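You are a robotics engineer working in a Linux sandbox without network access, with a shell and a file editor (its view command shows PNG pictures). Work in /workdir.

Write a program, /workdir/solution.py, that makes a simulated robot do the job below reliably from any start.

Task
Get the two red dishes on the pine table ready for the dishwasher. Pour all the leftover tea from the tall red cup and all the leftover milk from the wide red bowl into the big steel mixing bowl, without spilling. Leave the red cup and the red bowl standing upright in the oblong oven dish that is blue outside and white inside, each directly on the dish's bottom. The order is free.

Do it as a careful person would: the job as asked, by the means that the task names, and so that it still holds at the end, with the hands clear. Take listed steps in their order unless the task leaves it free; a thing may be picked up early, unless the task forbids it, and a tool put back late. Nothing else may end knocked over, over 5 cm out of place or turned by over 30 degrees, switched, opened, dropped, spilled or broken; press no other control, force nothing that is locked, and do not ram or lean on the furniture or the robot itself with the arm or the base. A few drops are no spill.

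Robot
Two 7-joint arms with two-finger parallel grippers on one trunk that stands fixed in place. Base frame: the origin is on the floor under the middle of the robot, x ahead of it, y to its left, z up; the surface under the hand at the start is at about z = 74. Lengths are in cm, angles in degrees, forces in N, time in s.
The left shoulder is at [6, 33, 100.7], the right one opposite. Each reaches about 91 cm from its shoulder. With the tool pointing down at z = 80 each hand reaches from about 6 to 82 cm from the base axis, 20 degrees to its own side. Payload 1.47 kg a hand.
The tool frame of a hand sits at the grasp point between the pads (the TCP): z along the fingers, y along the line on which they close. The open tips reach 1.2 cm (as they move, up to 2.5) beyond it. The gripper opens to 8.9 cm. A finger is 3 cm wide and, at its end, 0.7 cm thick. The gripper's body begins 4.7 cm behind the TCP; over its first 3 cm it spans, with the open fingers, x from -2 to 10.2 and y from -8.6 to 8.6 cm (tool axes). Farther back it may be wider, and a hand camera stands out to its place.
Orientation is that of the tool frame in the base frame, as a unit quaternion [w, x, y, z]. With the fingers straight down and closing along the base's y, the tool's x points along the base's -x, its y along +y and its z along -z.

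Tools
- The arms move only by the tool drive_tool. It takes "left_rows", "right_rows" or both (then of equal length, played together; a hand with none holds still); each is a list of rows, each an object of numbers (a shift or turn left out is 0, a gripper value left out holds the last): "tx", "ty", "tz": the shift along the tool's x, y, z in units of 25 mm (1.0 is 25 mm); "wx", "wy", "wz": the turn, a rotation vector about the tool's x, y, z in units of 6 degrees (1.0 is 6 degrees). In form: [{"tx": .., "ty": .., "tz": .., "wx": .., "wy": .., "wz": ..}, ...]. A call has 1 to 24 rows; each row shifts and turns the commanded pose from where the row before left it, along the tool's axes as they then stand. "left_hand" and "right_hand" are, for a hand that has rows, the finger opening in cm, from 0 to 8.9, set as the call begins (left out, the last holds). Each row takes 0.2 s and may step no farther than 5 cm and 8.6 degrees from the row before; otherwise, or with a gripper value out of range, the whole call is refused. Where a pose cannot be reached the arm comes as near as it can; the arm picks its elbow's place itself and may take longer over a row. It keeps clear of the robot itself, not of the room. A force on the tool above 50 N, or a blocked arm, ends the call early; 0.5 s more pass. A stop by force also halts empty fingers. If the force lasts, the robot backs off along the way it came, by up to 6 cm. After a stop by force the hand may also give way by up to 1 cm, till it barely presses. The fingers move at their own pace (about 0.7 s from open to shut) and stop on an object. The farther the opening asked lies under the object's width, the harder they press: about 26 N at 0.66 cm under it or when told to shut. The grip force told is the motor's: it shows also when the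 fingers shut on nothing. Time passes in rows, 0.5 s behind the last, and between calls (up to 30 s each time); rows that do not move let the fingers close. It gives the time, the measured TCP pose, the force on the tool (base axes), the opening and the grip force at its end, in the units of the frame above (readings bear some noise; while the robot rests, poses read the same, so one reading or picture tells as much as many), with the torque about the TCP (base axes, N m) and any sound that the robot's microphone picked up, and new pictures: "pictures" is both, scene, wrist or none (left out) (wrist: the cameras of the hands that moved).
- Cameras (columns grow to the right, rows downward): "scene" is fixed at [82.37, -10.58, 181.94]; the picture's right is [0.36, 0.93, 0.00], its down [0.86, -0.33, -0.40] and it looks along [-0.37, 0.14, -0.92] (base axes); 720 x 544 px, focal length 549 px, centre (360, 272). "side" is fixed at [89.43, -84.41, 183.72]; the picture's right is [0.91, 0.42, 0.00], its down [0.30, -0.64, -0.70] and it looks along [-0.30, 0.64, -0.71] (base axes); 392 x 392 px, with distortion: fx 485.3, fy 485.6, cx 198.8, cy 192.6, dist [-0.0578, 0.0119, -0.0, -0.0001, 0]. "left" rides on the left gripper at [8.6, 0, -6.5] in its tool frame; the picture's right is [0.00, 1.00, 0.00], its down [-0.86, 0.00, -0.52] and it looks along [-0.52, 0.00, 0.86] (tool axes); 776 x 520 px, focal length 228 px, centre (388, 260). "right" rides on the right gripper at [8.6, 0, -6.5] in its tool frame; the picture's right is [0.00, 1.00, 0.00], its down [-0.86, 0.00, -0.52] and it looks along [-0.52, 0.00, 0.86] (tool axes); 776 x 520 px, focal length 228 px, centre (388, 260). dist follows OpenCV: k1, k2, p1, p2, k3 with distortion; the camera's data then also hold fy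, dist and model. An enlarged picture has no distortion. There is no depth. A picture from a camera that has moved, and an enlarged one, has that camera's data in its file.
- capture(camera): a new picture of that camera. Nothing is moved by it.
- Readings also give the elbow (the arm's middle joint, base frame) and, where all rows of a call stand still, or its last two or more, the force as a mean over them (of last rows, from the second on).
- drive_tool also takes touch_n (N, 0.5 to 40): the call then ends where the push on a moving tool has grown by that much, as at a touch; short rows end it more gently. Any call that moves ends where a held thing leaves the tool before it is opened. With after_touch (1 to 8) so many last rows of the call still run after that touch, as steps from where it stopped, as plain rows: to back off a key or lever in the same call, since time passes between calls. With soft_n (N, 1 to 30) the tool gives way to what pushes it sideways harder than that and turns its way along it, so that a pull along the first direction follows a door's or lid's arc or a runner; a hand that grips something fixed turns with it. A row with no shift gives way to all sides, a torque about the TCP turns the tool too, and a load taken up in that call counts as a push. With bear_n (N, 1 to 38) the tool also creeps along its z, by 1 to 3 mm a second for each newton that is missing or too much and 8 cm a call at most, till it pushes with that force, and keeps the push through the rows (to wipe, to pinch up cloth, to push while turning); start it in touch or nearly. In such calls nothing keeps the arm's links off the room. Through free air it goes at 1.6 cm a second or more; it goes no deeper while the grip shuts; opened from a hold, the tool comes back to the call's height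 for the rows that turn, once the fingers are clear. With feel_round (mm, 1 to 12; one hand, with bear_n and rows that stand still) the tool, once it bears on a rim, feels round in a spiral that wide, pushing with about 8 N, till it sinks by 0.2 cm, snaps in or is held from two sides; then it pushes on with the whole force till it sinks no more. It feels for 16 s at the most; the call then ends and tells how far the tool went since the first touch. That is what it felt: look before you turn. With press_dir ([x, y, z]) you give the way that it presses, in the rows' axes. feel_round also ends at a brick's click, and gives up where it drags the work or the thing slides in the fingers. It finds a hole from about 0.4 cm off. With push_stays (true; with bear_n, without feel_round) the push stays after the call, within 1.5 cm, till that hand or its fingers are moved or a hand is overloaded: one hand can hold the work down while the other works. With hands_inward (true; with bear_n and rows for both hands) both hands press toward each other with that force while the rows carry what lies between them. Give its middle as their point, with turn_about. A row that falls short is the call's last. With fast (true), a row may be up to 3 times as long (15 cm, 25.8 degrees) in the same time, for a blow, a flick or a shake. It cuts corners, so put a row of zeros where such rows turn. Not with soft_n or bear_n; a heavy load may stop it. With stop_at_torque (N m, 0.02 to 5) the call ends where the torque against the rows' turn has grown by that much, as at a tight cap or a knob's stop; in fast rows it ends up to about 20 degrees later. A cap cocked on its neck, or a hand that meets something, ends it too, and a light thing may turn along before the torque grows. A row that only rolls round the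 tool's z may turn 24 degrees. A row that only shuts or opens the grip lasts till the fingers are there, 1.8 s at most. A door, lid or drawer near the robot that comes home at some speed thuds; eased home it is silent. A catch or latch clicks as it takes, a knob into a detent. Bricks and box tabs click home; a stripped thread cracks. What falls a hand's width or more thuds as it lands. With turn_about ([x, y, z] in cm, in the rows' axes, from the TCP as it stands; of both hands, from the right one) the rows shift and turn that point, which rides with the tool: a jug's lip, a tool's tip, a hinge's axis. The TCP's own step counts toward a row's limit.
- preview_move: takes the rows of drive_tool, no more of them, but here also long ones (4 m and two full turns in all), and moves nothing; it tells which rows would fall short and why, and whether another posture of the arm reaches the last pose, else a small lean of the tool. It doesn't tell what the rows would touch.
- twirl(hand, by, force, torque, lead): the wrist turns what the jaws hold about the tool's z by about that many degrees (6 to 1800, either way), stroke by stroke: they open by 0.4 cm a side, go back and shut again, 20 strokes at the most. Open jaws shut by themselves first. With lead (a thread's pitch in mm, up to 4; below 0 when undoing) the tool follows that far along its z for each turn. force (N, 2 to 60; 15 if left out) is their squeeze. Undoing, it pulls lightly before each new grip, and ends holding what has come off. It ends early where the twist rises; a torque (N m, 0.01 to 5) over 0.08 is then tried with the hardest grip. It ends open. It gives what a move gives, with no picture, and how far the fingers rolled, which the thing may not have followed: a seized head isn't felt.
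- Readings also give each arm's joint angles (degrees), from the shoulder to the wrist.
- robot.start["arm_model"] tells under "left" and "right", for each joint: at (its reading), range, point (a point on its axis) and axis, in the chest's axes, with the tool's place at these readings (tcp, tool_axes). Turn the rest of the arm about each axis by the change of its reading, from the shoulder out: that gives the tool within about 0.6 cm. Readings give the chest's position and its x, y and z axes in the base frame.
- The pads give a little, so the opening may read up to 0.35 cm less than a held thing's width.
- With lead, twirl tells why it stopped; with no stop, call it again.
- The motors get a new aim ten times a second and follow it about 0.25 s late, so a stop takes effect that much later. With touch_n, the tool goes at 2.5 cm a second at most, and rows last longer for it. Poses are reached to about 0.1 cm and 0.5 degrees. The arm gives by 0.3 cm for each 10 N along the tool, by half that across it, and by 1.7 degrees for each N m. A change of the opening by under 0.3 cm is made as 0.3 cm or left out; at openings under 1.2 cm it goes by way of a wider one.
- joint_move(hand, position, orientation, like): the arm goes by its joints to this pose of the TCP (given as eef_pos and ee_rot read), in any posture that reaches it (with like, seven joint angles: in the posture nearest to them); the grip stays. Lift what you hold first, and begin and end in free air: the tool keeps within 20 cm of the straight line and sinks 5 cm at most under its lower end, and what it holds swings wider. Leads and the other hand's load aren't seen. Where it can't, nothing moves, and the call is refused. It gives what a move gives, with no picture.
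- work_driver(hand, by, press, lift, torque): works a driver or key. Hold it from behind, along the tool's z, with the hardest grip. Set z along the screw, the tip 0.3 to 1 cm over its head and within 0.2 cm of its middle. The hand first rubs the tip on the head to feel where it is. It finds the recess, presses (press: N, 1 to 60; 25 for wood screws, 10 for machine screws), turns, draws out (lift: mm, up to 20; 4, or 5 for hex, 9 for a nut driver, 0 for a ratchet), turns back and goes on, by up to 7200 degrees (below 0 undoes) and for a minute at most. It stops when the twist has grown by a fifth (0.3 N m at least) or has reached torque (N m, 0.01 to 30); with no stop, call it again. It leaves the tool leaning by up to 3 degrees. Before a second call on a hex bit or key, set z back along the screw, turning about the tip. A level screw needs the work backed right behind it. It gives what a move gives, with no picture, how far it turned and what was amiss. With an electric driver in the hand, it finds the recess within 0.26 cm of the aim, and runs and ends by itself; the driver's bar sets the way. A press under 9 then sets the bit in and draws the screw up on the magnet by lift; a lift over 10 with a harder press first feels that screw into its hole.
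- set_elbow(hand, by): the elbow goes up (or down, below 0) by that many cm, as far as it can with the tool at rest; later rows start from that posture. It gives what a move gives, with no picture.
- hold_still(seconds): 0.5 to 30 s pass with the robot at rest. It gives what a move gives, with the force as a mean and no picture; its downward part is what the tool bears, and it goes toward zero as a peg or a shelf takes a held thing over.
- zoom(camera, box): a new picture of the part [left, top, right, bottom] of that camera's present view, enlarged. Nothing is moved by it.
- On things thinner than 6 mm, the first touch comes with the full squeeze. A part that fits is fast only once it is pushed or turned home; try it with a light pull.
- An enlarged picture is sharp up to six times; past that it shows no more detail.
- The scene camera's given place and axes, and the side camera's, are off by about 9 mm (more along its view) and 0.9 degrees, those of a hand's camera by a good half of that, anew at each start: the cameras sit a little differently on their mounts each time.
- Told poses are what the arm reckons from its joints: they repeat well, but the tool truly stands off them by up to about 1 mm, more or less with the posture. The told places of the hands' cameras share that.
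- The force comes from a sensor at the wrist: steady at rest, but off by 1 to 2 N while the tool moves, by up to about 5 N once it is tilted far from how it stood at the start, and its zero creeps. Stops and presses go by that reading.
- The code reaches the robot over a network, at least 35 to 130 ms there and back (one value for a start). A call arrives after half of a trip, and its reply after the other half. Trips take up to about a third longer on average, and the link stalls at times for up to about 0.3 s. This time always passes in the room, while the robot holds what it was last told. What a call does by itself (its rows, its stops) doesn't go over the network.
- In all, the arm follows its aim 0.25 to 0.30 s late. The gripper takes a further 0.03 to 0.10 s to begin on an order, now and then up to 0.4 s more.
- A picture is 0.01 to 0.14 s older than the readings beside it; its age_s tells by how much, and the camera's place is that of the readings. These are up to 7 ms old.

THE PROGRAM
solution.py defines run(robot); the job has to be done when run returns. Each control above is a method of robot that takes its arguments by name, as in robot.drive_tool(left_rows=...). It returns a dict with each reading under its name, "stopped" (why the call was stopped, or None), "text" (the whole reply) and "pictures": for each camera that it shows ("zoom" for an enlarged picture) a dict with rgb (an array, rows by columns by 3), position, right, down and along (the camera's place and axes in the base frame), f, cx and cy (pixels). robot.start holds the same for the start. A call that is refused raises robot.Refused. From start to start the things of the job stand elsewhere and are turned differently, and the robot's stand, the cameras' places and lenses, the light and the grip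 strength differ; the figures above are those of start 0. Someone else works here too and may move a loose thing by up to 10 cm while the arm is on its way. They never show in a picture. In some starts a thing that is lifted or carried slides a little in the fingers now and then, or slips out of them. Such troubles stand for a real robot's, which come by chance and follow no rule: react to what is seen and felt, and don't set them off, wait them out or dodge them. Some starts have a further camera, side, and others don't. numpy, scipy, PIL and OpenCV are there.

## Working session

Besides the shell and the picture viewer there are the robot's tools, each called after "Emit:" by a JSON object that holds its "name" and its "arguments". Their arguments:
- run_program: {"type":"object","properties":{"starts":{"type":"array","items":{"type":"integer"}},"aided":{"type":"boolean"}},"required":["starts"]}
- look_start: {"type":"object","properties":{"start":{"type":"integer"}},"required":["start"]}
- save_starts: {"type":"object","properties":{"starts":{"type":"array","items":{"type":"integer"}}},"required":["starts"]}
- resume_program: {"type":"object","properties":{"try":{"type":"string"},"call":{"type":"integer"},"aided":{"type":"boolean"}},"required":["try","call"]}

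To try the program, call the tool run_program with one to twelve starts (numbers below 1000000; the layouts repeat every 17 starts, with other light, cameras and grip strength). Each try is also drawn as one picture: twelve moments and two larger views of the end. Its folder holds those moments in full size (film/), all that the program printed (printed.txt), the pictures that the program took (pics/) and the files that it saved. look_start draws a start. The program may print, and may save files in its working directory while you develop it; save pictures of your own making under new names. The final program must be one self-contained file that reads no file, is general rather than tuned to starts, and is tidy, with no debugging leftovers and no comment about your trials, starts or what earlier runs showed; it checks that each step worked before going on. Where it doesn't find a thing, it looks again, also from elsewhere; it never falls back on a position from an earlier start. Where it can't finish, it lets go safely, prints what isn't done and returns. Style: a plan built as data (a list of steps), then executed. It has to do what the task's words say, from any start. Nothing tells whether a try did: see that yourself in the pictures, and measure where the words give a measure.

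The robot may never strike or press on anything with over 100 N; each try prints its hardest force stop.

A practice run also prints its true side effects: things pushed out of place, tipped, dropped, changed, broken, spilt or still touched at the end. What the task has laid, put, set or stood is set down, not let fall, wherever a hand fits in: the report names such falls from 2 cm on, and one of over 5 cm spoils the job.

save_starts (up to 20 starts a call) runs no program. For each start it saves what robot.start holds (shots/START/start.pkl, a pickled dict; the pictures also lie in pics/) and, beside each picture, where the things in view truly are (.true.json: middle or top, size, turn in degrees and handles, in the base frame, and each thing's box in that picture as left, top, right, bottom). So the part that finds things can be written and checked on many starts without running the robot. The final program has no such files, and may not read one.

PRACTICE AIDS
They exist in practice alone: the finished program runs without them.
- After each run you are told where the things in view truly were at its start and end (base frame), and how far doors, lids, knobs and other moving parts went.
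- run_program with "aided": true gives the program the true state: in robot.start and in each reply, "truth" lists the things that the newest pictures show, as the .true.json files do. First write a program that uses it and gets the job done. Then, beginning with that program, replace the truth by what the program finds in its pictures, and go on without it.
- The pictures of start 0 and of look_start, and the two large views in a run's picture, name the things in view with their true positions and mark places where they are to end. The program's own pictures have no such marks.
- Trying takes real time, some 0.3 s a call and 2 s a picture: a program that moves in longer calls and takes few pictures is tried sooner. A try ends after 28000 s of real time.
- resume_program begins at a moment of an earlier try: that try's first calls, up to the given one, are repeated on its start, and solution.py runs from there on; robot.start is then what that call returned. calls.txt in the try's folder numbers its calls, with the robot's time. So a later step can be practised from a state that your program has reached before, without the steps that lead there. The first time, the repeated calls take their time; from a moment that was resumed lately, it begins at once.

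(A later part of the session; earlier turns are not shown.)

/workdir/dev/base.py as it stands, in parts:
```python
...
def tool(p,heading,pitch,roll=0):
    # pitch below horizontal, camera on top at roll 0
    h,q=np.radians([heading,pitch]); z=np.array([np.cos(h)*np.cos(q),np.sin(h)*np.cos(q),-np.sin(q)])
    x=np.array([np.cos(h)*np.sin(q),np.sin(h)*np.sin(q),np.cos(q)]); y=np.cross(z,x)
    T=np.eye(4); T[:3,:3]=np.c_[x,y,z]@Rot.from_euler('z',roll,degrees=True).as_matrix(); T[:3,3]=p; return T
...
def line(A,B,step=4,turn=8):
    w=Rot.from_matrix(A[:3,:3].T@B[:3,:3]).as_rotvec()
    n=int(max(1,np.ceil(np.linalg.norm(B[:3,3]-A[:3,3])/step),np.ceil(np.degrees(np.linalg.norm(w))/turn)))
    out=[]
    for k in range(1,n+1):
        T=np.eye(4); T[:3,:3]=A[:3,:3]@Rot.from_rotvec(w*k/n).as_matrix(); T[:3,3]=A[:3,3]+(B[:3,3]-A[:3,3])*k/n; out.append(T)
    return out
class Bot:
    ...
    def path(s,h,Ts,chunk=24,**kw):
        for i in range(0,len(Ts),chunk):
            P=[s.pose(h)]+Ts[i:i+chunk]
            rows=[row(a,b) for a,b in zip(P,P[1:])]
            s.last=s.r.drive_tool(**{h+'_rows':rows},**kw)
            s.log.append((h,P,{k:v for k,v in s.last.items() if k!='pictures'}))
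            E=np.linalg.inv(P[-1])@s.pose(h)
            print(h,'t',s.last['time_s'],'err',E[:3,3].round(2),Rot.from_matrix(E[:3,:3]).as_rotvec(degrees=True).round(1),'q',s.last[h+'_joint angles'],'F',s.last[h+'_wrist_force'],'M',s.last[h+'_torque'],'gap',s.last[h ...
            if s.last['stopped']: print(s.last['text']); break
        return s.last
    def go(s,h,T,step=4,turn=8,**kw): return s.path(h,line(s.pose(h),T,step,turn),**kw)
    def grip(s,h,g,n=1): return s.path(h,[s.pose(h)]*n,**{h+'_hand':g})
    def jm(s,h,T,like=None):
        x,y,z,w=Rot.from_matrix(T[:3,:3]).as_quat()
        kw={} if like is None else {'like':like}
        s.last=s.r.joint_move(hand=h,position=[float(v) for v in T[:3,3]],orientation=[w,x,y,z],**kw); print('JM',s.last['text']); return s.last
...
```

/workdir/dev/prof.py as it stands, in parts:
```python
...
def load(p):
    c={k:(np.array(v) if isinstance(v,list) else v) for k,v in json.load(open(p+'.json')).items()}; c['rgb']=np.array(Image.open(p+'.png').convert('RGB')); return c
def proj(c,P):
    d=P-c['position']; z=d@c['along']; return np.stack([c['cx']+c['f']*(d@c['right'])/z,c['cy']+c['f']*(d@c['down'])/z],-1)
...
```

View /workdir/pics/v.png

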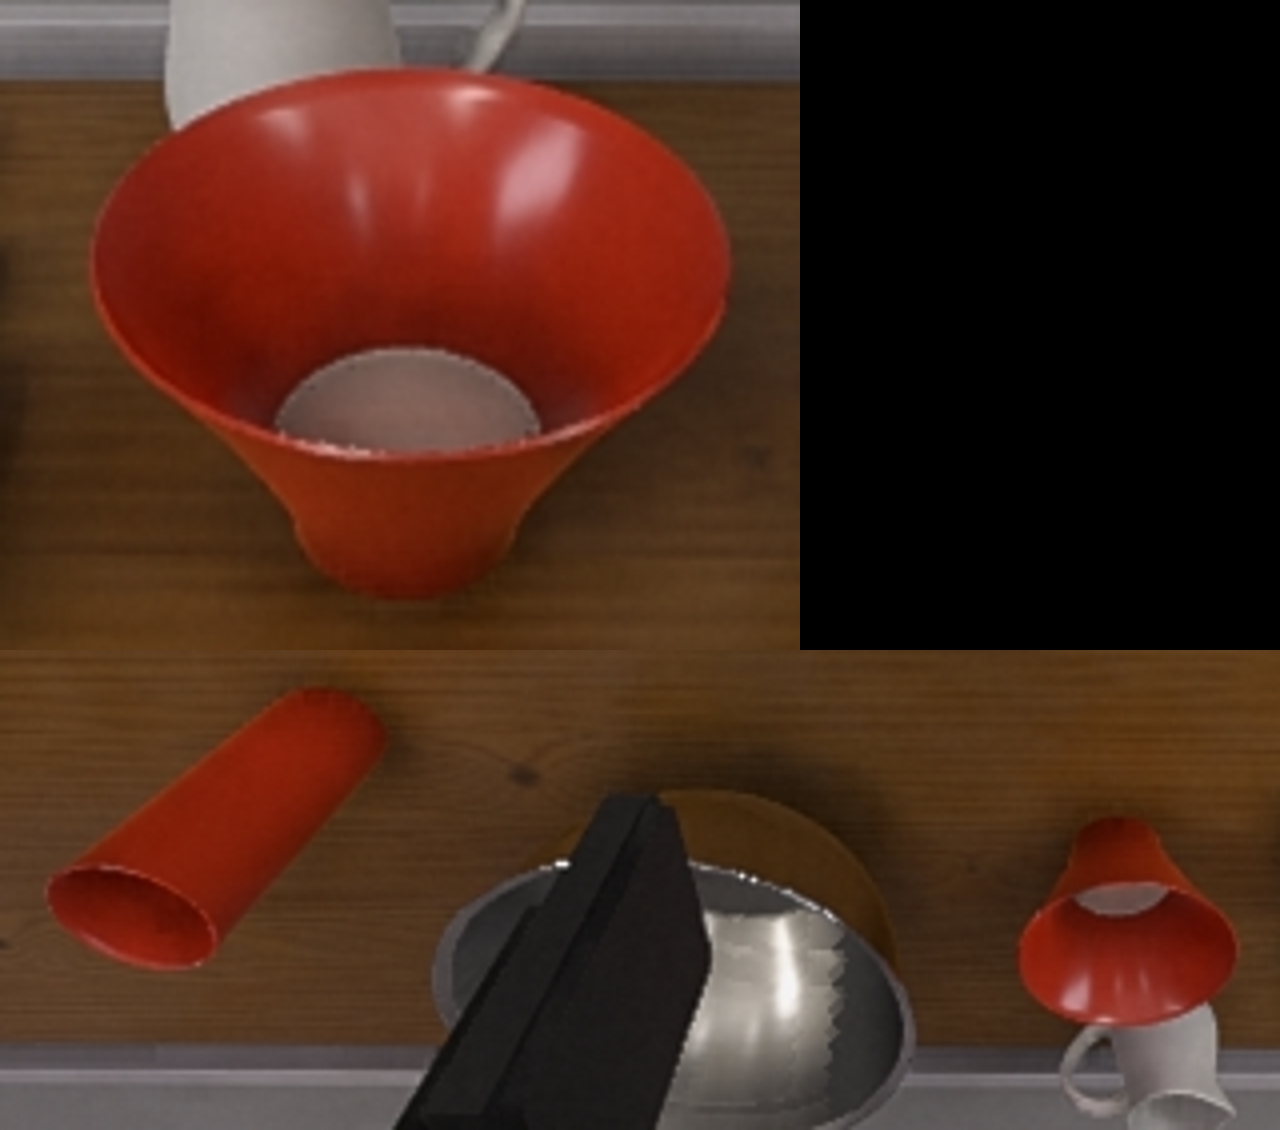

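```bash
cd /workdir; cat > dev/e2.py <<'E'
def tilted(T,axis_heading,ang):
    a=np.radians(axis_heading); R=Rot.from_rotvec(np.radians(ang)*np.array([np.cos(a),np.sin(a),0])).as_matrix(); U=T.copy(); U[:3,:3]=R@T[:3,:3]; return U
def run(robot):
    import io,contextlib
    b=Bot(robot)
    with contextlib.redirect_stdout(io.StringIO()):
        b.jm('left',tool([35,50,110],20,70,0),like=[-30,-30,0,130,0,70,0])
        b.jm('right',tool([55,-35,108],0,25,0),like=[0,-20,0,150,0,-20,0])
        for ch in (2,24):
            b.go('right',tool([75,-15,108],15,25,0),chunk=ch)
            b.go('right',tilted(tool([75,-15,108],15,25,0),15,-110),chunk=ch)
            b.go('right',tool([75,-15,108],15,25,0),chunk=ch)
            b.go('right',tool([35,-5,105],50,25,0),chunk=ch)
            b.go('right',tool([35,-40,105],30,25,0),chunk=ch)
            b.go('right',tool([55,-35,108],0,25,0),chunk=ch)
        for k in range(3): b.grip('right',8.9,3)
        b.go('right',tool([60,5,105],35,60,90),chunk=2)
        b.go('right',tool([72,-15,108],15,60,90),chunk=2)
        b.go('right',tilted(tool([72,-15,108],15,60,90),15,-100),chunk=2)
        b.go('right',tool([72,-15,108],15,60,90),chunk=2)
        b.go('right',tilted(tool([72,-15,108],15,60,90),15,100),chunk=2)
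        b.go('right',tool([72,-15,108],15,60,90),chunk=2)
        b.go('right',tool([30,-5,100],50,60,90),chunk=2)
        b.go('right',tool([40,-45,110],0,60,0),chunk=2)
        b.go('left',tool([55,28,95],-20,20,0),chunk=2)
        b.go('left',tool([56,26,80],-20,8,0),chunk=2)
    robot.capture(camera='left')
    robot.zoom(camera='left',box=[290,70,490,250])
    robot.zoom(camera='side',box=[150,60,300,210])
    pickle.dump(b.log,open('log.pkl','wb'))
E
cat dev/base.py dev/e2.py > solution.py
```

```text
(no output)
```

Emit:
{"name": "run_program", "arguments": {"starts": [0]}}

```text
start 0: the program ran to its end; ended at 129 s after 102 calls; force stops 0; side effects: none; picture: runs/003_start0/film.png
truly, at the start (base frame, cm): red cup middle [61.9, -27.2, 81.3], turned 53.0 degrees; steel mixing bowl middle [73.0, -4.4, 80.2], turned 103.0 degrees; oven dish middle [32.4, -2.4, 77.0], turned 93.0 degrees; red bowl middle [71.9, 20.6, 78.5], turned -98.0 degrees
truly, at the end (base frame, cm): red cup middle [61.9, -27.2, 81.3], turned 53.0 degrees; steel mixing bowl middle [73.0, -4.4, 80.2], turned 103.0 degrees; oven dish middle [32.4, -2.4, 77.0], turned 93.0 degrees; red bowl middle [71.9, 20.6, 78.5], turned -98.0 degrees; sponge middle [70.5, 35.6, 75.6]; teaspoon middle [85.5, 35.6, 74.7], turned -172.0 degrees; milk jug middle [86.5, 22.6, 79.0], turned -80.0 degrees
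```

```bash
cd /workdir; cat > dev/kin.py <<'E'
import numpy as np
from scipy.spatial.transform import Rotation as Rot
class Arm:
    def __init__(s,start,h):
        m=start['arm_model'][h]; C=np.array(start['chest axes']).T; c=np.array(start['chest position'])
        s.at=np.radians(m['at']); s.lim=np.radians(m['range']); s.pt=np.array(m['point'])@C.T+c; s.ax=np.array(m['axis'])@C.T
        s.ax/=np.linalg.norm(s.ax,axis=1)[:,None]
        s.tcp=C@np.array(m['tcp'])+c; s.R=Rot.from_matrix(C@np.array(m['tool_axes']).T).as_matrix()
    def fk(s,q):
        R=np.eye(3); t=np.zeros(3); P=[];A=[]
        for i in range(7):
            p=R@s.pt[i]+t; a=R@s.ax[i]; P.append(p);A.append(a)
            Q=Rot.from_rotvec(a*(q[i]-s.at[i])).as_matrix(); R=Q@R; t=Q@(t-p)+p
        T=np.eye(4);T[:3,:3]=R@s.R;T[:3,3]=R@s.tcp+t; P=np.array(P);A=np.array(A)
        return T,np.r_[np.cross(A,T[:3,3]-P).T/100,A.T],P
E
cat > dev/a1.py <<'E'
import sys; sys.path.insert(0,'dev')
from kin import *; from base import *
np.set_printoptions(suppress=True,linewidth=200,precision=1)
st=pickle.load(open('shots/0/start.pkl','rb')); log=pickle.load(open(sys.argv[1],'rb'))
arms={h:Arm(st,h) for h in ('left','right')}
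prev={}
for h,P,r in log:
    q1=np.radians(r[h+'_joint angles']); a=arms[h]
    if h in prev:
        q=prev[h].copy(); off=np.linalg.inv(P[0])@a.fk(q)[0]
        for A,B in zip(P,P[1:]):
          for T in line(A,B,.5,1):
            T=T@off
            for it in range(2):
                U,J,_=a.fk(q); e=np.r_[(T[:3,3]-U[:3,3])/100,Rot.from_matrix(T[:3,:3]@U[:3,:3].T).as_rotvec()]
                q=q+J.T@np.linalg.solve(J@J.T+1e-6*np.eye(6),e)
        n=np.linalg.svd(a.fk(q1)[1])[2][-1]; n*=np.sign(n[0])
        print(h[0],len(P)-1,'%.1f'%(r['time_s']-pt),np.degrees(q1),'null %.1f'%np.degrees(n@(q1-q)),(n*10).round().astype(int),'elb',np.array(r[h+'_elbow']).round().astype(int),'e%.1f'%np.linalg.norm(P[-1][:3,3]-r[h+'_eef_pos']))
    prev[h]=q1; pt=r['time_s']
E
python3 dev/a1.py runs/003_start0/log.pkl;  python3 - <<'E'
from PIL import Image
import glob
fs=sorted(glob.glob('runs/003_start0/pics/*zoom.png'))
im=Image.new('RGB',(776+392,520));im.paste(Image.open(fs[0]),(0,0));im.paste(Image.open(fs[1]),(776,0));im.save('pics/v.png');print(fs)
E
```

```text
r 2 1.0 [  6.   -2.    2.3 136.7   2.2 -19.4  -1.5] null 0.5 [ 7  0 -7  0  1  0 -1] elb [ 10 -32 130] e0.1
r 2 1.0 [ 10.    7.8   2.3 124.6   3.  -17.4  -2.9] null 2.4 [ 5  0 -6  0 -4  0  5] elb [ 15 -31 129] e0.1
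r 2 1.1 [ 10.8  18.2   4.4 110.7   1.  -13.9  -2.1] null 1.4 [ 1  0 -3  0 -7  0  7] elb [ 20 -30 127] e0.1
r 2 1.8 [ 42.6  21.  -29.  110.5   9.7 -14.3 -14.3] null 0.4 [ 1  0 -3  0 -7  0  7] elb [ 19 -25 126] e0.3
r 2 1.8 [ 63.8  29.7 -52.2 110.5  15.4 -15.5 -22.3] null -0.2 [ 1  0 -3  0 -7  0  7] elb [ 17 -19 125] e0.3
r 2 1.2 [ 71.9  39.  -63.6 110.6  16.2 -16.9 -27.3] null 0.1 [ 1  1 -2  1 -7  0  7] elb [ 17 -15 122] e0.0
r 2 1.1 [ 76.4  50.8 -71.9 110.9  17.5 -19.5 -30.9] null -0.0 [ 1  1 -2  1 -6  0  7] elb [ 16 -11 118] e0.0
r 2 1.1 [ 78.3  61.6 -77.9 111.2  17.8 -21.8 -34.5] null 0.2 [ 1  2 -3  1 -6  0  7] elb [ 16  -8 114] e0.0
r 2 1.1 [ 78.7  74.3 -83.6 111.3  19.6 -24.  -37.8] null 0.1 [ 0  2 -3  1 -6  1  7] elb [ 17  -6 108] e0.1
r 2 1.1 [ 77.3  85.6 -88.4 111.5  20.8 -28.  -41.6] null -0.0 [ 0  2 -3  1 -5  1  7] elb [ 18  -6 103] e0.1
r 2 1.1 [ 78.5  74.3 -83.5 111.3  19.4 -24.7 -37.6] null 0.1 [ 0  2 -3  1 -6  1  7] elb [ 17  -6 108] e0.1
r 2 1.2 [ 78.6  62.  -78.4 111.4  17.7 -21.8 -34.1] null 0.2 [ 0  2 -3  1 -6  0  7] elb [ 16  -8 114] e0.1
r 2 1.2 [ 76.4  50.7 -72.2 111.1  16.4 -19.8 -30.5] null 0.3 [ 1  1 -2  1 -6  0  7] elb [ 16 -11 118] e0.1
r 2 1.0 [ 72.   39.8 -64.  110.4  16.  -17.3 -26.1] null 0.0 [ 1  1 -2  1 -7  0  7] elb [ 17 -15 122] e0.1
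r 2 1.2 [ 62.8  29.4 -51.7 110.4  13.8 -15.4 -21.8] null -0.1 [ 1  0 -3  0 -7  0  7] elb [ 18 -20 125] e0.1
r 2 1.0 [ 45.3  21.7 -31.5 110.3  10.5 -14.3 -14.2] null -0.1 [ 1  0 -3  0 -7  0  7] elb [ 18 -24 126] e0.2
r 2 1.9 [ 11.1  18.2   4.  110.5   1.4 -13.8  -2.5] null -0.8 [ 1  0 -3  0 -7  0  7] elb [ 20 -30 127] e0.1
r 2 1.8 [ -6.9   8.5  22.3 125.5 -12.4 -18.5   6.5] null 0.2 [ 5  0 -6  0 -4  0  5] elb [ 15 -32 129] e0.1
r 2 1.0 [-21.7  -1.2  31.8 135.5 -42.4 -24.2  32.7] null -3.1 [ 7  0 -7  0  0  0  0] elb [ 11 -32 130] e0.2
r 2 1.1 [-20.1 -10.5  28.5 144.1 -55.1 -32.1  44. ] null 0.1 [ 7  1 -6  0  1  1 -2] elb [  6 -30 130] e0.1
r 2 1.0 [-16.  -20.7  24.8 152.9 -63.1 -38.2  50.6] null 1.3 [ 7  1 -6  1  1  2 -2] elb [  1 -29 130] e0.1
r 2 1.1 [-12.7 -31.2  23.3 159.9 -70.1 -43.5  57.9] null -1.4 [ 7  1 -6  1  1  3 -2] elb [ -4 -28 128] e0.0
r 1 0.9 [ -9.6 -36.4  21.9 163.3 -73.  -45.5  60.9] null 0.9 [ 7  1 -6  0  0  4 -2] elb [ -7 -29 127] e0.1
r 2 1.0 [-17.5 -40.3  10.  166.8 -87.  -52.7  61.7] null -1.6 [ 7  1 -6  0 -1  4  0] elb [ -8 -28 126] e0.0
r 2 1.0 [ -25.7  -39.4   -2.4  166.5 -100.7  -57.8   60.7] null 1.5 [ 7  0 -6  0 -2  4  1] elb [ -7 -27 127] e0.1
r 2 1.1 [ -32.6  -32.7  -13.5  163.1 -110.   -62.5   55.4] null 0.8 [ 7 -1 -6  0 -2  3  2] elb [ -4 -28 128] e0.0
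r 2 1.0 [ -38.5  -22.5  -21.2  156.4 -114.7  -67.6   49.6] null -1.8 [ 7 -1 -6  0 -1  2  1] elb [  0 -30 130] e0.0
r 1 0.8 [ -40.   -17.5  -24.6  152.2 -115.9  -69.7   48. ] null 0.2 [ 7 -1 -6  0 -1  2  1] elb [  1 -32 130] e0.1
r 2 1.0 [ -35.   -22.5  -15.4  153.7 -101.9  -54.5   55.6] null 0.4 [ 7 -1 -6  0 -1  3  1] elb [  0 -30 130] e0.1
r 2 1.2 [-28.9 -24.4  -5.8 154.2 -82.9 -38.1  56.5] null 0.7 [ 7  0 -6  0  0  3 -1] elb [ -1 -30 129] e0.1
r 2 1.9 [-29.5 -21.6  11.2 151.6 -52.3 -24.   45.1] null 2.0 [ 6  0 -4  1  4  1 -5] elb [  1 -29 130] e0.1
r 8 2.3 [  3.3  19.9  21.  105.7  44.9 -14.1 -46.9] null 3.9 [ 1  0 -2  1 -7  0  7] elb [ 20 -30 127] e0.1
r 14 3.5 [  65.    57.3  -54.2  101.6   49.   -44.7 -101.1] null -2.3 [ 3  4 -6  1  0  3  6] elb [ 21 -11 114] e0.0
r 14 4.2 [  5.2  19.5  18.1 106.6  41.  -14.1 -42.8] null 5.4 [ 1  0 -2  1 -7  0  7] elb [ 20 -30 127] e0.0
r 11 3.6 [-115.3   43.4  167.1  173.    28.5  -18.6  -33.2] null 5.7 [ 3  0  0 -1  7 -1 -6] elb [  0 -48 125] e0.2
r 9 4.0 [-165.2   44.5  116.5  146.  -144.8  -44.3   79.7] null 150.8 [ 3  4  0 -1 -5  2  6] elb [-11 -42 123] e0.1
r 6 1.9 [-142.1   30.7  133.3  140.1 -117.8    6.2   96.4] null -1.3 [ 5  3 -4  1  3  3 -6] elb [ -1 -43 128] e0.1
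r 3 1.2 [-141.9   30.9  133.2  140.1 -118.1    6.4   96.6] null 0.0 [ 5  3 -4  1  3  3 -6] elb [ -1 -43 128] e0.1
r 3 1.2 [-141.9   30.9  133.2  140.1 -118.1    6.4   96.6] null -0.0 [ 5  3 -4  1  3  3 -6] elb [ -1 -43 128] e0.0
r 3 1.2 [-141.9   30.9  133.2  140.1 -118.1    6.4   96.6] null -0.0 [ 5  3 -4  1  3  3 -6] elb [ -1 -43 128] e0.0
r 2 1.1 [-139.8   26.5  143.5  141.1  -83.1   14.6   84.7] null 4.3 [ 7  2 -5  0 -3  3  1] elb [  1 -41 129] e0.1
r 2 1.3 [-129.8   20.5  145.7  135.7  -61.1   22.5   84.4] null -0.1 [ 7  1 -6  0 -3  2  2] elb [  4 -40 130] e0.1
r 2 1.1 [-118.5   11.7  143.   126.5  -41.2   28.3   85.5] null 3.4 [ 7  1 -6  0 -3  1  2] elb [  8 -36 130] e0.1
r 2 1.8 [-109.6    0.7  138.7  116.5  -17.5   31.1   82.5] null 4.6 [ 7  0 -7  0  0  0  0] elb [ 10 -31 130] e0.1
r 2 1.0 [-116.1  -11.   147.1  103.4    5.4   36.7   80.1] null -6.6 [ 6 -1 -7  0  3  0 -2] elb [ 13 -25 129] e0.1
r 1 1.7 [-116.5  -16.7  147.8   96.7   14.    39.4   81.4] null 2.2 [ 6 -1 -7  0  4  0 -2] elb [ 14 -23 128] e0.1
r 2 1.8 [-121.7  -16.6  146.1   95.4   14.4   41.5   81.4] null -1.6 [ 6 -1 -7  0  4  0 -2] elb [ 15 -24 128] e0.2
r 2 1.2 [-127.6  -18.3  144.    92.    16.1   43.3   80. ] null -0.6 [ 6 -1 -7  0  4  1 -2] elb [ 16 -24 127] e0.1
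r 2 1.1 [-132.7  -23.1  140.    85.5   21.    47.5   78.3] null 3.5 [ 5 -2 -7  0  4  1 -2] elb [ 19 -24 126] e0.1
r 2 1.2 [-125.4  -24.5  135.5   86.7    3.6   44.4   86.4] null -3.8 [ 5 -2 -6  0  5  0 -3] elb [ 18 -23 126] e0.1
r 2 1.2 [-116.5  -29.4  127.1   86.5   -9.2   45.    92.4] null 1.8 [ 4 -3 -6  0  6  0 -3] elb [ 17 -19 125] e0.0
r 2 1.0 [-110.2  -34.6  121.2   87.4  -21.9   45.    98. ] null -2.2 [ 3 -3 -6  0  6 -1 -3] elb [ 17 -17 123] e0.1
r 2 1.1 [-104.4  -42.4  114.4   88.5  -30.4   44.9  101.6] null 1.5 [ 3 -3 -5  1  6 -2 -3] elb [ 16 -14 121] e0.1
r 2 1.0 [-101.1  -51.   109.5   89.6  -39.7   45.3  106.4] null -1.4 [ 2 -4 -5  1  6 -3 -3] elb [ 16 -10 118] e0.1
r 2 1.0 [-98.6 -60.4 104.6  91.  -46.5  44.9 109.6] null 1.2 [ 1 -4 -4  1  7 -3 -3] elb [ 15  -8 114] e0.2
r 1 1.0 [-98.5 -64.8 103.7  91.3 -51.5  45.8 112.7] null -2.2 [ 1 -4 -4  1  6 -3 -3] elb [ 15  -7 112] e0.1
r 2 1.0 [-99.8 -55.5 107.2  90.3 -43.4  45.  108.5] null 1.0 [ 2 -4 -4  1  6 -3 -3] elb [ 15  -9 116] e0.1
r 2 1.2 [-102.7  -46.9  111.7   88.7  -34.6   44.9  103.9] null 1.2 [ 2 -4 -5  1  6 -2 -3] elb [ 16 -12 119] e0.1
r 2 1.1 [-107.2  -38.   118.1   88.1  -27.2   44.7  100.9] null -1.7 [ 3 -3 -5  0  6 -2 -3] elb [ 16 -15 122] e0.1
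r 2 1.0 [-113.3  -31.8  124.3   87.   -15.9   44.4   95.3] null 1.3 [ 4 -3 -6  0  6 -1 -3] elb [ 17 -18 124] e0.1
r 2 1.1 [-120.   -27.   130.3   86.5   -3.    44.7   89.6] null 1.6 [ 4 -2 -6  0  5  0 -3] elb [ 18 -21 125] e0.1
r 2 1.0 [-130.4  -23.6  139.2   85.4   12.2   46.2   81.9] null -1.3 [ 5 -2 -7  0  5  1 -3] elb [ 19 -23 126] e0.1
r 1 1.0 [-133.6  -22.6  141.4   85.9   19.7   46.6   78.9] null 0.9 [ 5 -2 -7  0  4  1 -2] elb [ 19 -24 126] e0.1
r 2 1.0 [-141.4  -22.2  145.9   84.9   36.7   50.9   71.7] null 1.8 [ 5 -1 -7  0  4  1 -2] elb [ 20 -26 126] e0.1
r 2 1.0 [-145.2  -24.1  144.    84.1   56.2   58.9   64.9] null 9.0 [ 5 -2 -7  0  4  2 -1] elb [ 21 -26 126] e0.0
r 2 1.2 [-148.8  -27.1  141.7   83.9   72.6   68.9   60.8] null 8.5 [ 5 -2 -7  0  3  3 -1] elb [ 22 -27 125] e0.1
r 2 1.0 [-151.8  -30.5  140.    85.1   87.7   78.6   59.7] null 8.0 [ 5 -2 -7  0  3  3  0] elb [ 24 -27 124] e0.1
r 2 1.2 [-155.5  -34.3  141.1   87.1  101.4   88.4   59.7] null 5.7 [ 5 -2 -7  0  4  3  1] elb [ 25 -28 123] e0.1
r 2 1.0 [-155.8  -38.9  139.5   89.7  115.3   98.3   62.8] null 10.1 [ 5 -2 -7  0  4  3  1] elb [ 27 -27 121] e0.1
r 1 0.8 [-155.7  -41.3  139.4   91.2  122.5  102.8   64.9] null 5.2 [ 4 -2 -7  0  4  3  2] elb [ 28 -27 120] e0.1
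r 2 1.1 [-150.6  -39.7  131.9   88.6  113.1   97.4   62.2] null 0.8 [ 4 -3 -7  0  4  3  1] elb [ 27 -26 121] e0.1
r 2 1.0 [-144.4  -38.6  124.3   85.7  103.    91.3   61.1] null 0.8 [ 4 -3 -7  0  4  4  1] elb [ 25 -25 122] e0.1
r 2 1.0 [-136.7  -37.9  117.2   84.4   93.7   84.5   59.7] null 0.5 [ 3 -4 -7  0  4  4  0] elb [ 24 -23 122] e0.1
r 2 1.0 [-129.7  -37.8  111.8   82.7   82.7   77.5   59.3] null -2.4 [ 2 -4 -6  0  5  4  0] elb [ 22 -21 123] e0.1
r 2 1.1 [-122.7  -40.5  105.4   81.2   73.9   72.7   59.1] null 0.4 [ 2 -4 -6  0  5  4 -1] elb [ 21 -19 122] e0.0
r 2 1.0 [-115.1  -45.    98.6   81.3   65.4   67.3   60.1] null -0.1 [ 1 -4 -5  0  6  4 -2] elb [ 20 -16 121] e0.1
r 1 0.8 [-111.7  -47.7   95.5   82.    62.    64.7   60.2] null 0.0 [ 0 -5 -5  0  6  4 -2] elb [ 19 -14 120] e0.1
r 2 1.1 [-89.6 -42.4  85.5 102.2  61.   58.9  51.8] null 0.9 [ 1  5  3  1 -6 -4  2] elb [ 11 -14 123] e0.2
r 2 1.1 [-69.2 -42.4  72.8 116.8  61.6  58.2  45.4] null 0.1 [ 3  6  1  1 -5 -5  3] elb [  4 -14 123] e0.0
r 2 1.1 [-51.2 -48.   61.6 129.6  64.3  59.9  40. ] null 0.2 [ 4  5 -1  1 -5 -5  2] elb [ -3 -14 122] e0.1
r 2 1.1 [-36.3 -56.6  53.8 140.3  66.4  64.   37.8] null -0.3 [ 5  5 -1  1 -4 -5  2] elb [-10 -16 119] e0.1
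r 2 1.1 [-22.  -67.3  49.6 149.7  67.5  67.6  39. ] null 0.2 [ 5  5 -1  0 -4 -6  2] elb [-16 -20 115] e0.1
r 1 0.8 [-15.3 -71.2  48.2 152.8  66.9  69.8  40.6] null 0.9 [ 5  5 -1  0 -4 -6  2] elb [-19 -22 113] e0.1
r 2 1.0 [-18.5 -70.3  38.1 154.2  55.8  72.5  26.5] null -0.8 [ 6  4 -2  1 -4 -5  3] elb [-18 -22 114] e0.1
r 2 1.2 [-23.  -67.5  29.6 153.   44.4  73.1  13. ] null -0.3 [ 6  3 -3  1 -4 -4  4] elb [-16 -21 116] e0.1
r 2 1.0 [-26.  -62.7  21.1 151.9  35.1  69.9  -0.9] null 1.4 [ 6  2 -3  1 -4 -3  4] elb [-14 -21 119] e0.1
r 2 1.0 [-29.8 -56.6  14.2 148.8  27.7  65.9 -15.8] null -0.9 [ 6  1 -4  0 -5 -2  4] elb [-12 -21 121] e0.1
r 2 1.1 [-31.4 -49.3   7.2 145.   21.7  60.  -28.5] null 1.0 [ 6  1 -4  0 -5 -2  4] elb [-10 -23 124] e0.1
r 1 0.8 [-32.5 -45.2   4.4 142.7  20.5  56.9 -36.4] null -1.5 [ 6  0 -4  0 -5 -2  4] elb [ -8 -23 125] e0.0
l 2 1.0 [-10.8 -46.2  -2.5 161.6  21.8  24.6 -25.8] null 0.2 [ 4  0 -4  0 -7 -1  5] elb [-11  30 125] e0.0
l 2 1.1 [ 23.7 -36.1 -23.2 165.7  33.7  -6.2 -42.3] null 1.5 [ 0  0  2 -1  8  0 -6] elb [ -5  40 127] e0.1
l 2 1.0 [ 78.8 -37.1 -76.6 164.9  10.4 -38.7 -43.3] null -2.4 [ 2 -4  1  0  6 -1 -7] elb [  8  50 125] e0.1
l 1 0.9 [ 97.5 -44.4 -95.9 160.8  -0.2 -48.2 -47.9] null 0.9 [ 1  5 -3  0 -5  0  7] elb [ 14  53 121] e0.1
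l 2 1.0 [ 114.4  -64.8 -119.2  155.5  -16.5  -64.1  -57.9] null 0.5 [ 3  5 -4  0 -2 -1  7] elb [ 22  56 111] e0.0
l 2 1.2 [ 120.1  -80.3 -130.   147.1  -31.2  -70.1  -62.2] null -0.4 [ 4  5 -3 -1 -1 -3  6] elb [ 24  56 102] e2.1
['runs/003_start0/pics/122_zoom.png', 'runs/003_start0/pics/123_zoom.png']
```

View /workdir/pics/v.png

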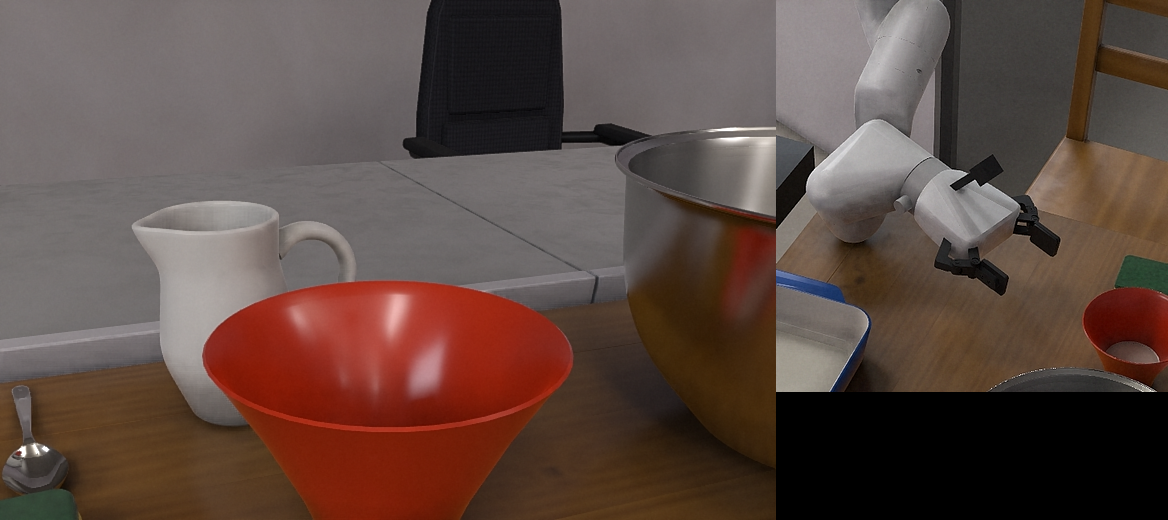

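```bash
cd /workdir; cat > dev/a2.py <<'E'
import sys; sys.path.insert(0,'dev')
from kin import *; from base import *; from prof import load,proj
import cv2
from PIL import Image
np.set_printoptions(suppress=True,linewidth=200,precision=1)
st=pickle.load(open('shots/0/start.pkl','rb')); a=Arm(st,'left')
T,J,P=a.fk(np.radians([120.1,-80.3,-130.,147.1,-31.2,-70.1,-62.2])); print(T,P,J[3:].T)
def ortho(c,z,x0,x1,y0,y1,s):
    X,Y=np.meshgrid(np.arange(x0,x1,1/s),np.arange(y0,y1,1/s),indexing='ij')
    u=proj(c,np.stack([X,Y,0*X+z],-1)).astype(np.float32)-.5
    im=cv2.remap(c['rgb'],u[...,0],u[...,1],cv2.INTER_CUBIC); im=(255*(im/255.)**.7).astype(np.uint8)
    return im
def grid(im,x0,y0,s,step):
    for k in range(-200,200,step):
        r=int((k-x0)*s); 
        if 0<=r<im.shape[0]: im[r,::6]=(0,255,0); cv2.putText(im,str(k),(0,r),0,.35,(255,255,0))
        r=int((k-y0)*s); 
        if 0<=r<im.shape[1]: im[::6,r]=(0,255,0); cv2.putText(im,str(k),(r,10),0,.35,(255,255,0))
    return im
s=pickle.load(open('shots/10/start.pkl','rb'))
A=grid(ortho(s['pictures']['scene'],74,-30,40,-55,55,6),-30,-55,6,10)
s=pickle.load(open('shots/6/start.pkl','rb'))
B=grid(ortho(s['pictures']['right'],80,15.5,45.5,-24.4,15.6,16),-15,-20,16,5)
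C=grid(ortho(s['pictures']['right'],74.9,15.5,45.5,-24.4,15.6,16),-15,-20,16,5)
im=Image.new('RGB',(1290,910));im.paste(Image.fromarray(A),(0,0));im.paste(Image.fromarray(B),(0,425));im.paste(Image.fromarray(C),(645,425))
im.paste(Image.fromarray(pickle.load(open('shots/15/start.pkl','rb'))['pictures']['side']['rgb']),(670,0));im.save('pics/v.png')
E
python3 dev/a2.py
```

```text
[[ 0.1 -0.3  0.9 55.9]
 [-0.1 -0.9 -0.3 26.1]
 [ 1.  -0.  -0.2 82. ]
 [ 0.   0.   0.   1. ]] [[  6.   33.  100.7]
 [  6.   33.  100.7]
 [ 20.5  58.  105.6]
 [ 24.3  56.4 102.3]
 [ 30.1  28.2  82.3]
 [ 30.1  28.2  82.3]
 [ 41.9  31.1  84.3]] [[ 0.   0.  -1. ]
 [ 0.9 -0.5  0. ]
 [-0.5 -0.9 -0.2]
 [-0.5  0.4 -0.8]
 [ 0.   0.9  0.5]
 [ 0.   0.5 -0.9]
 [-0.9  0.3  0.2]]
```

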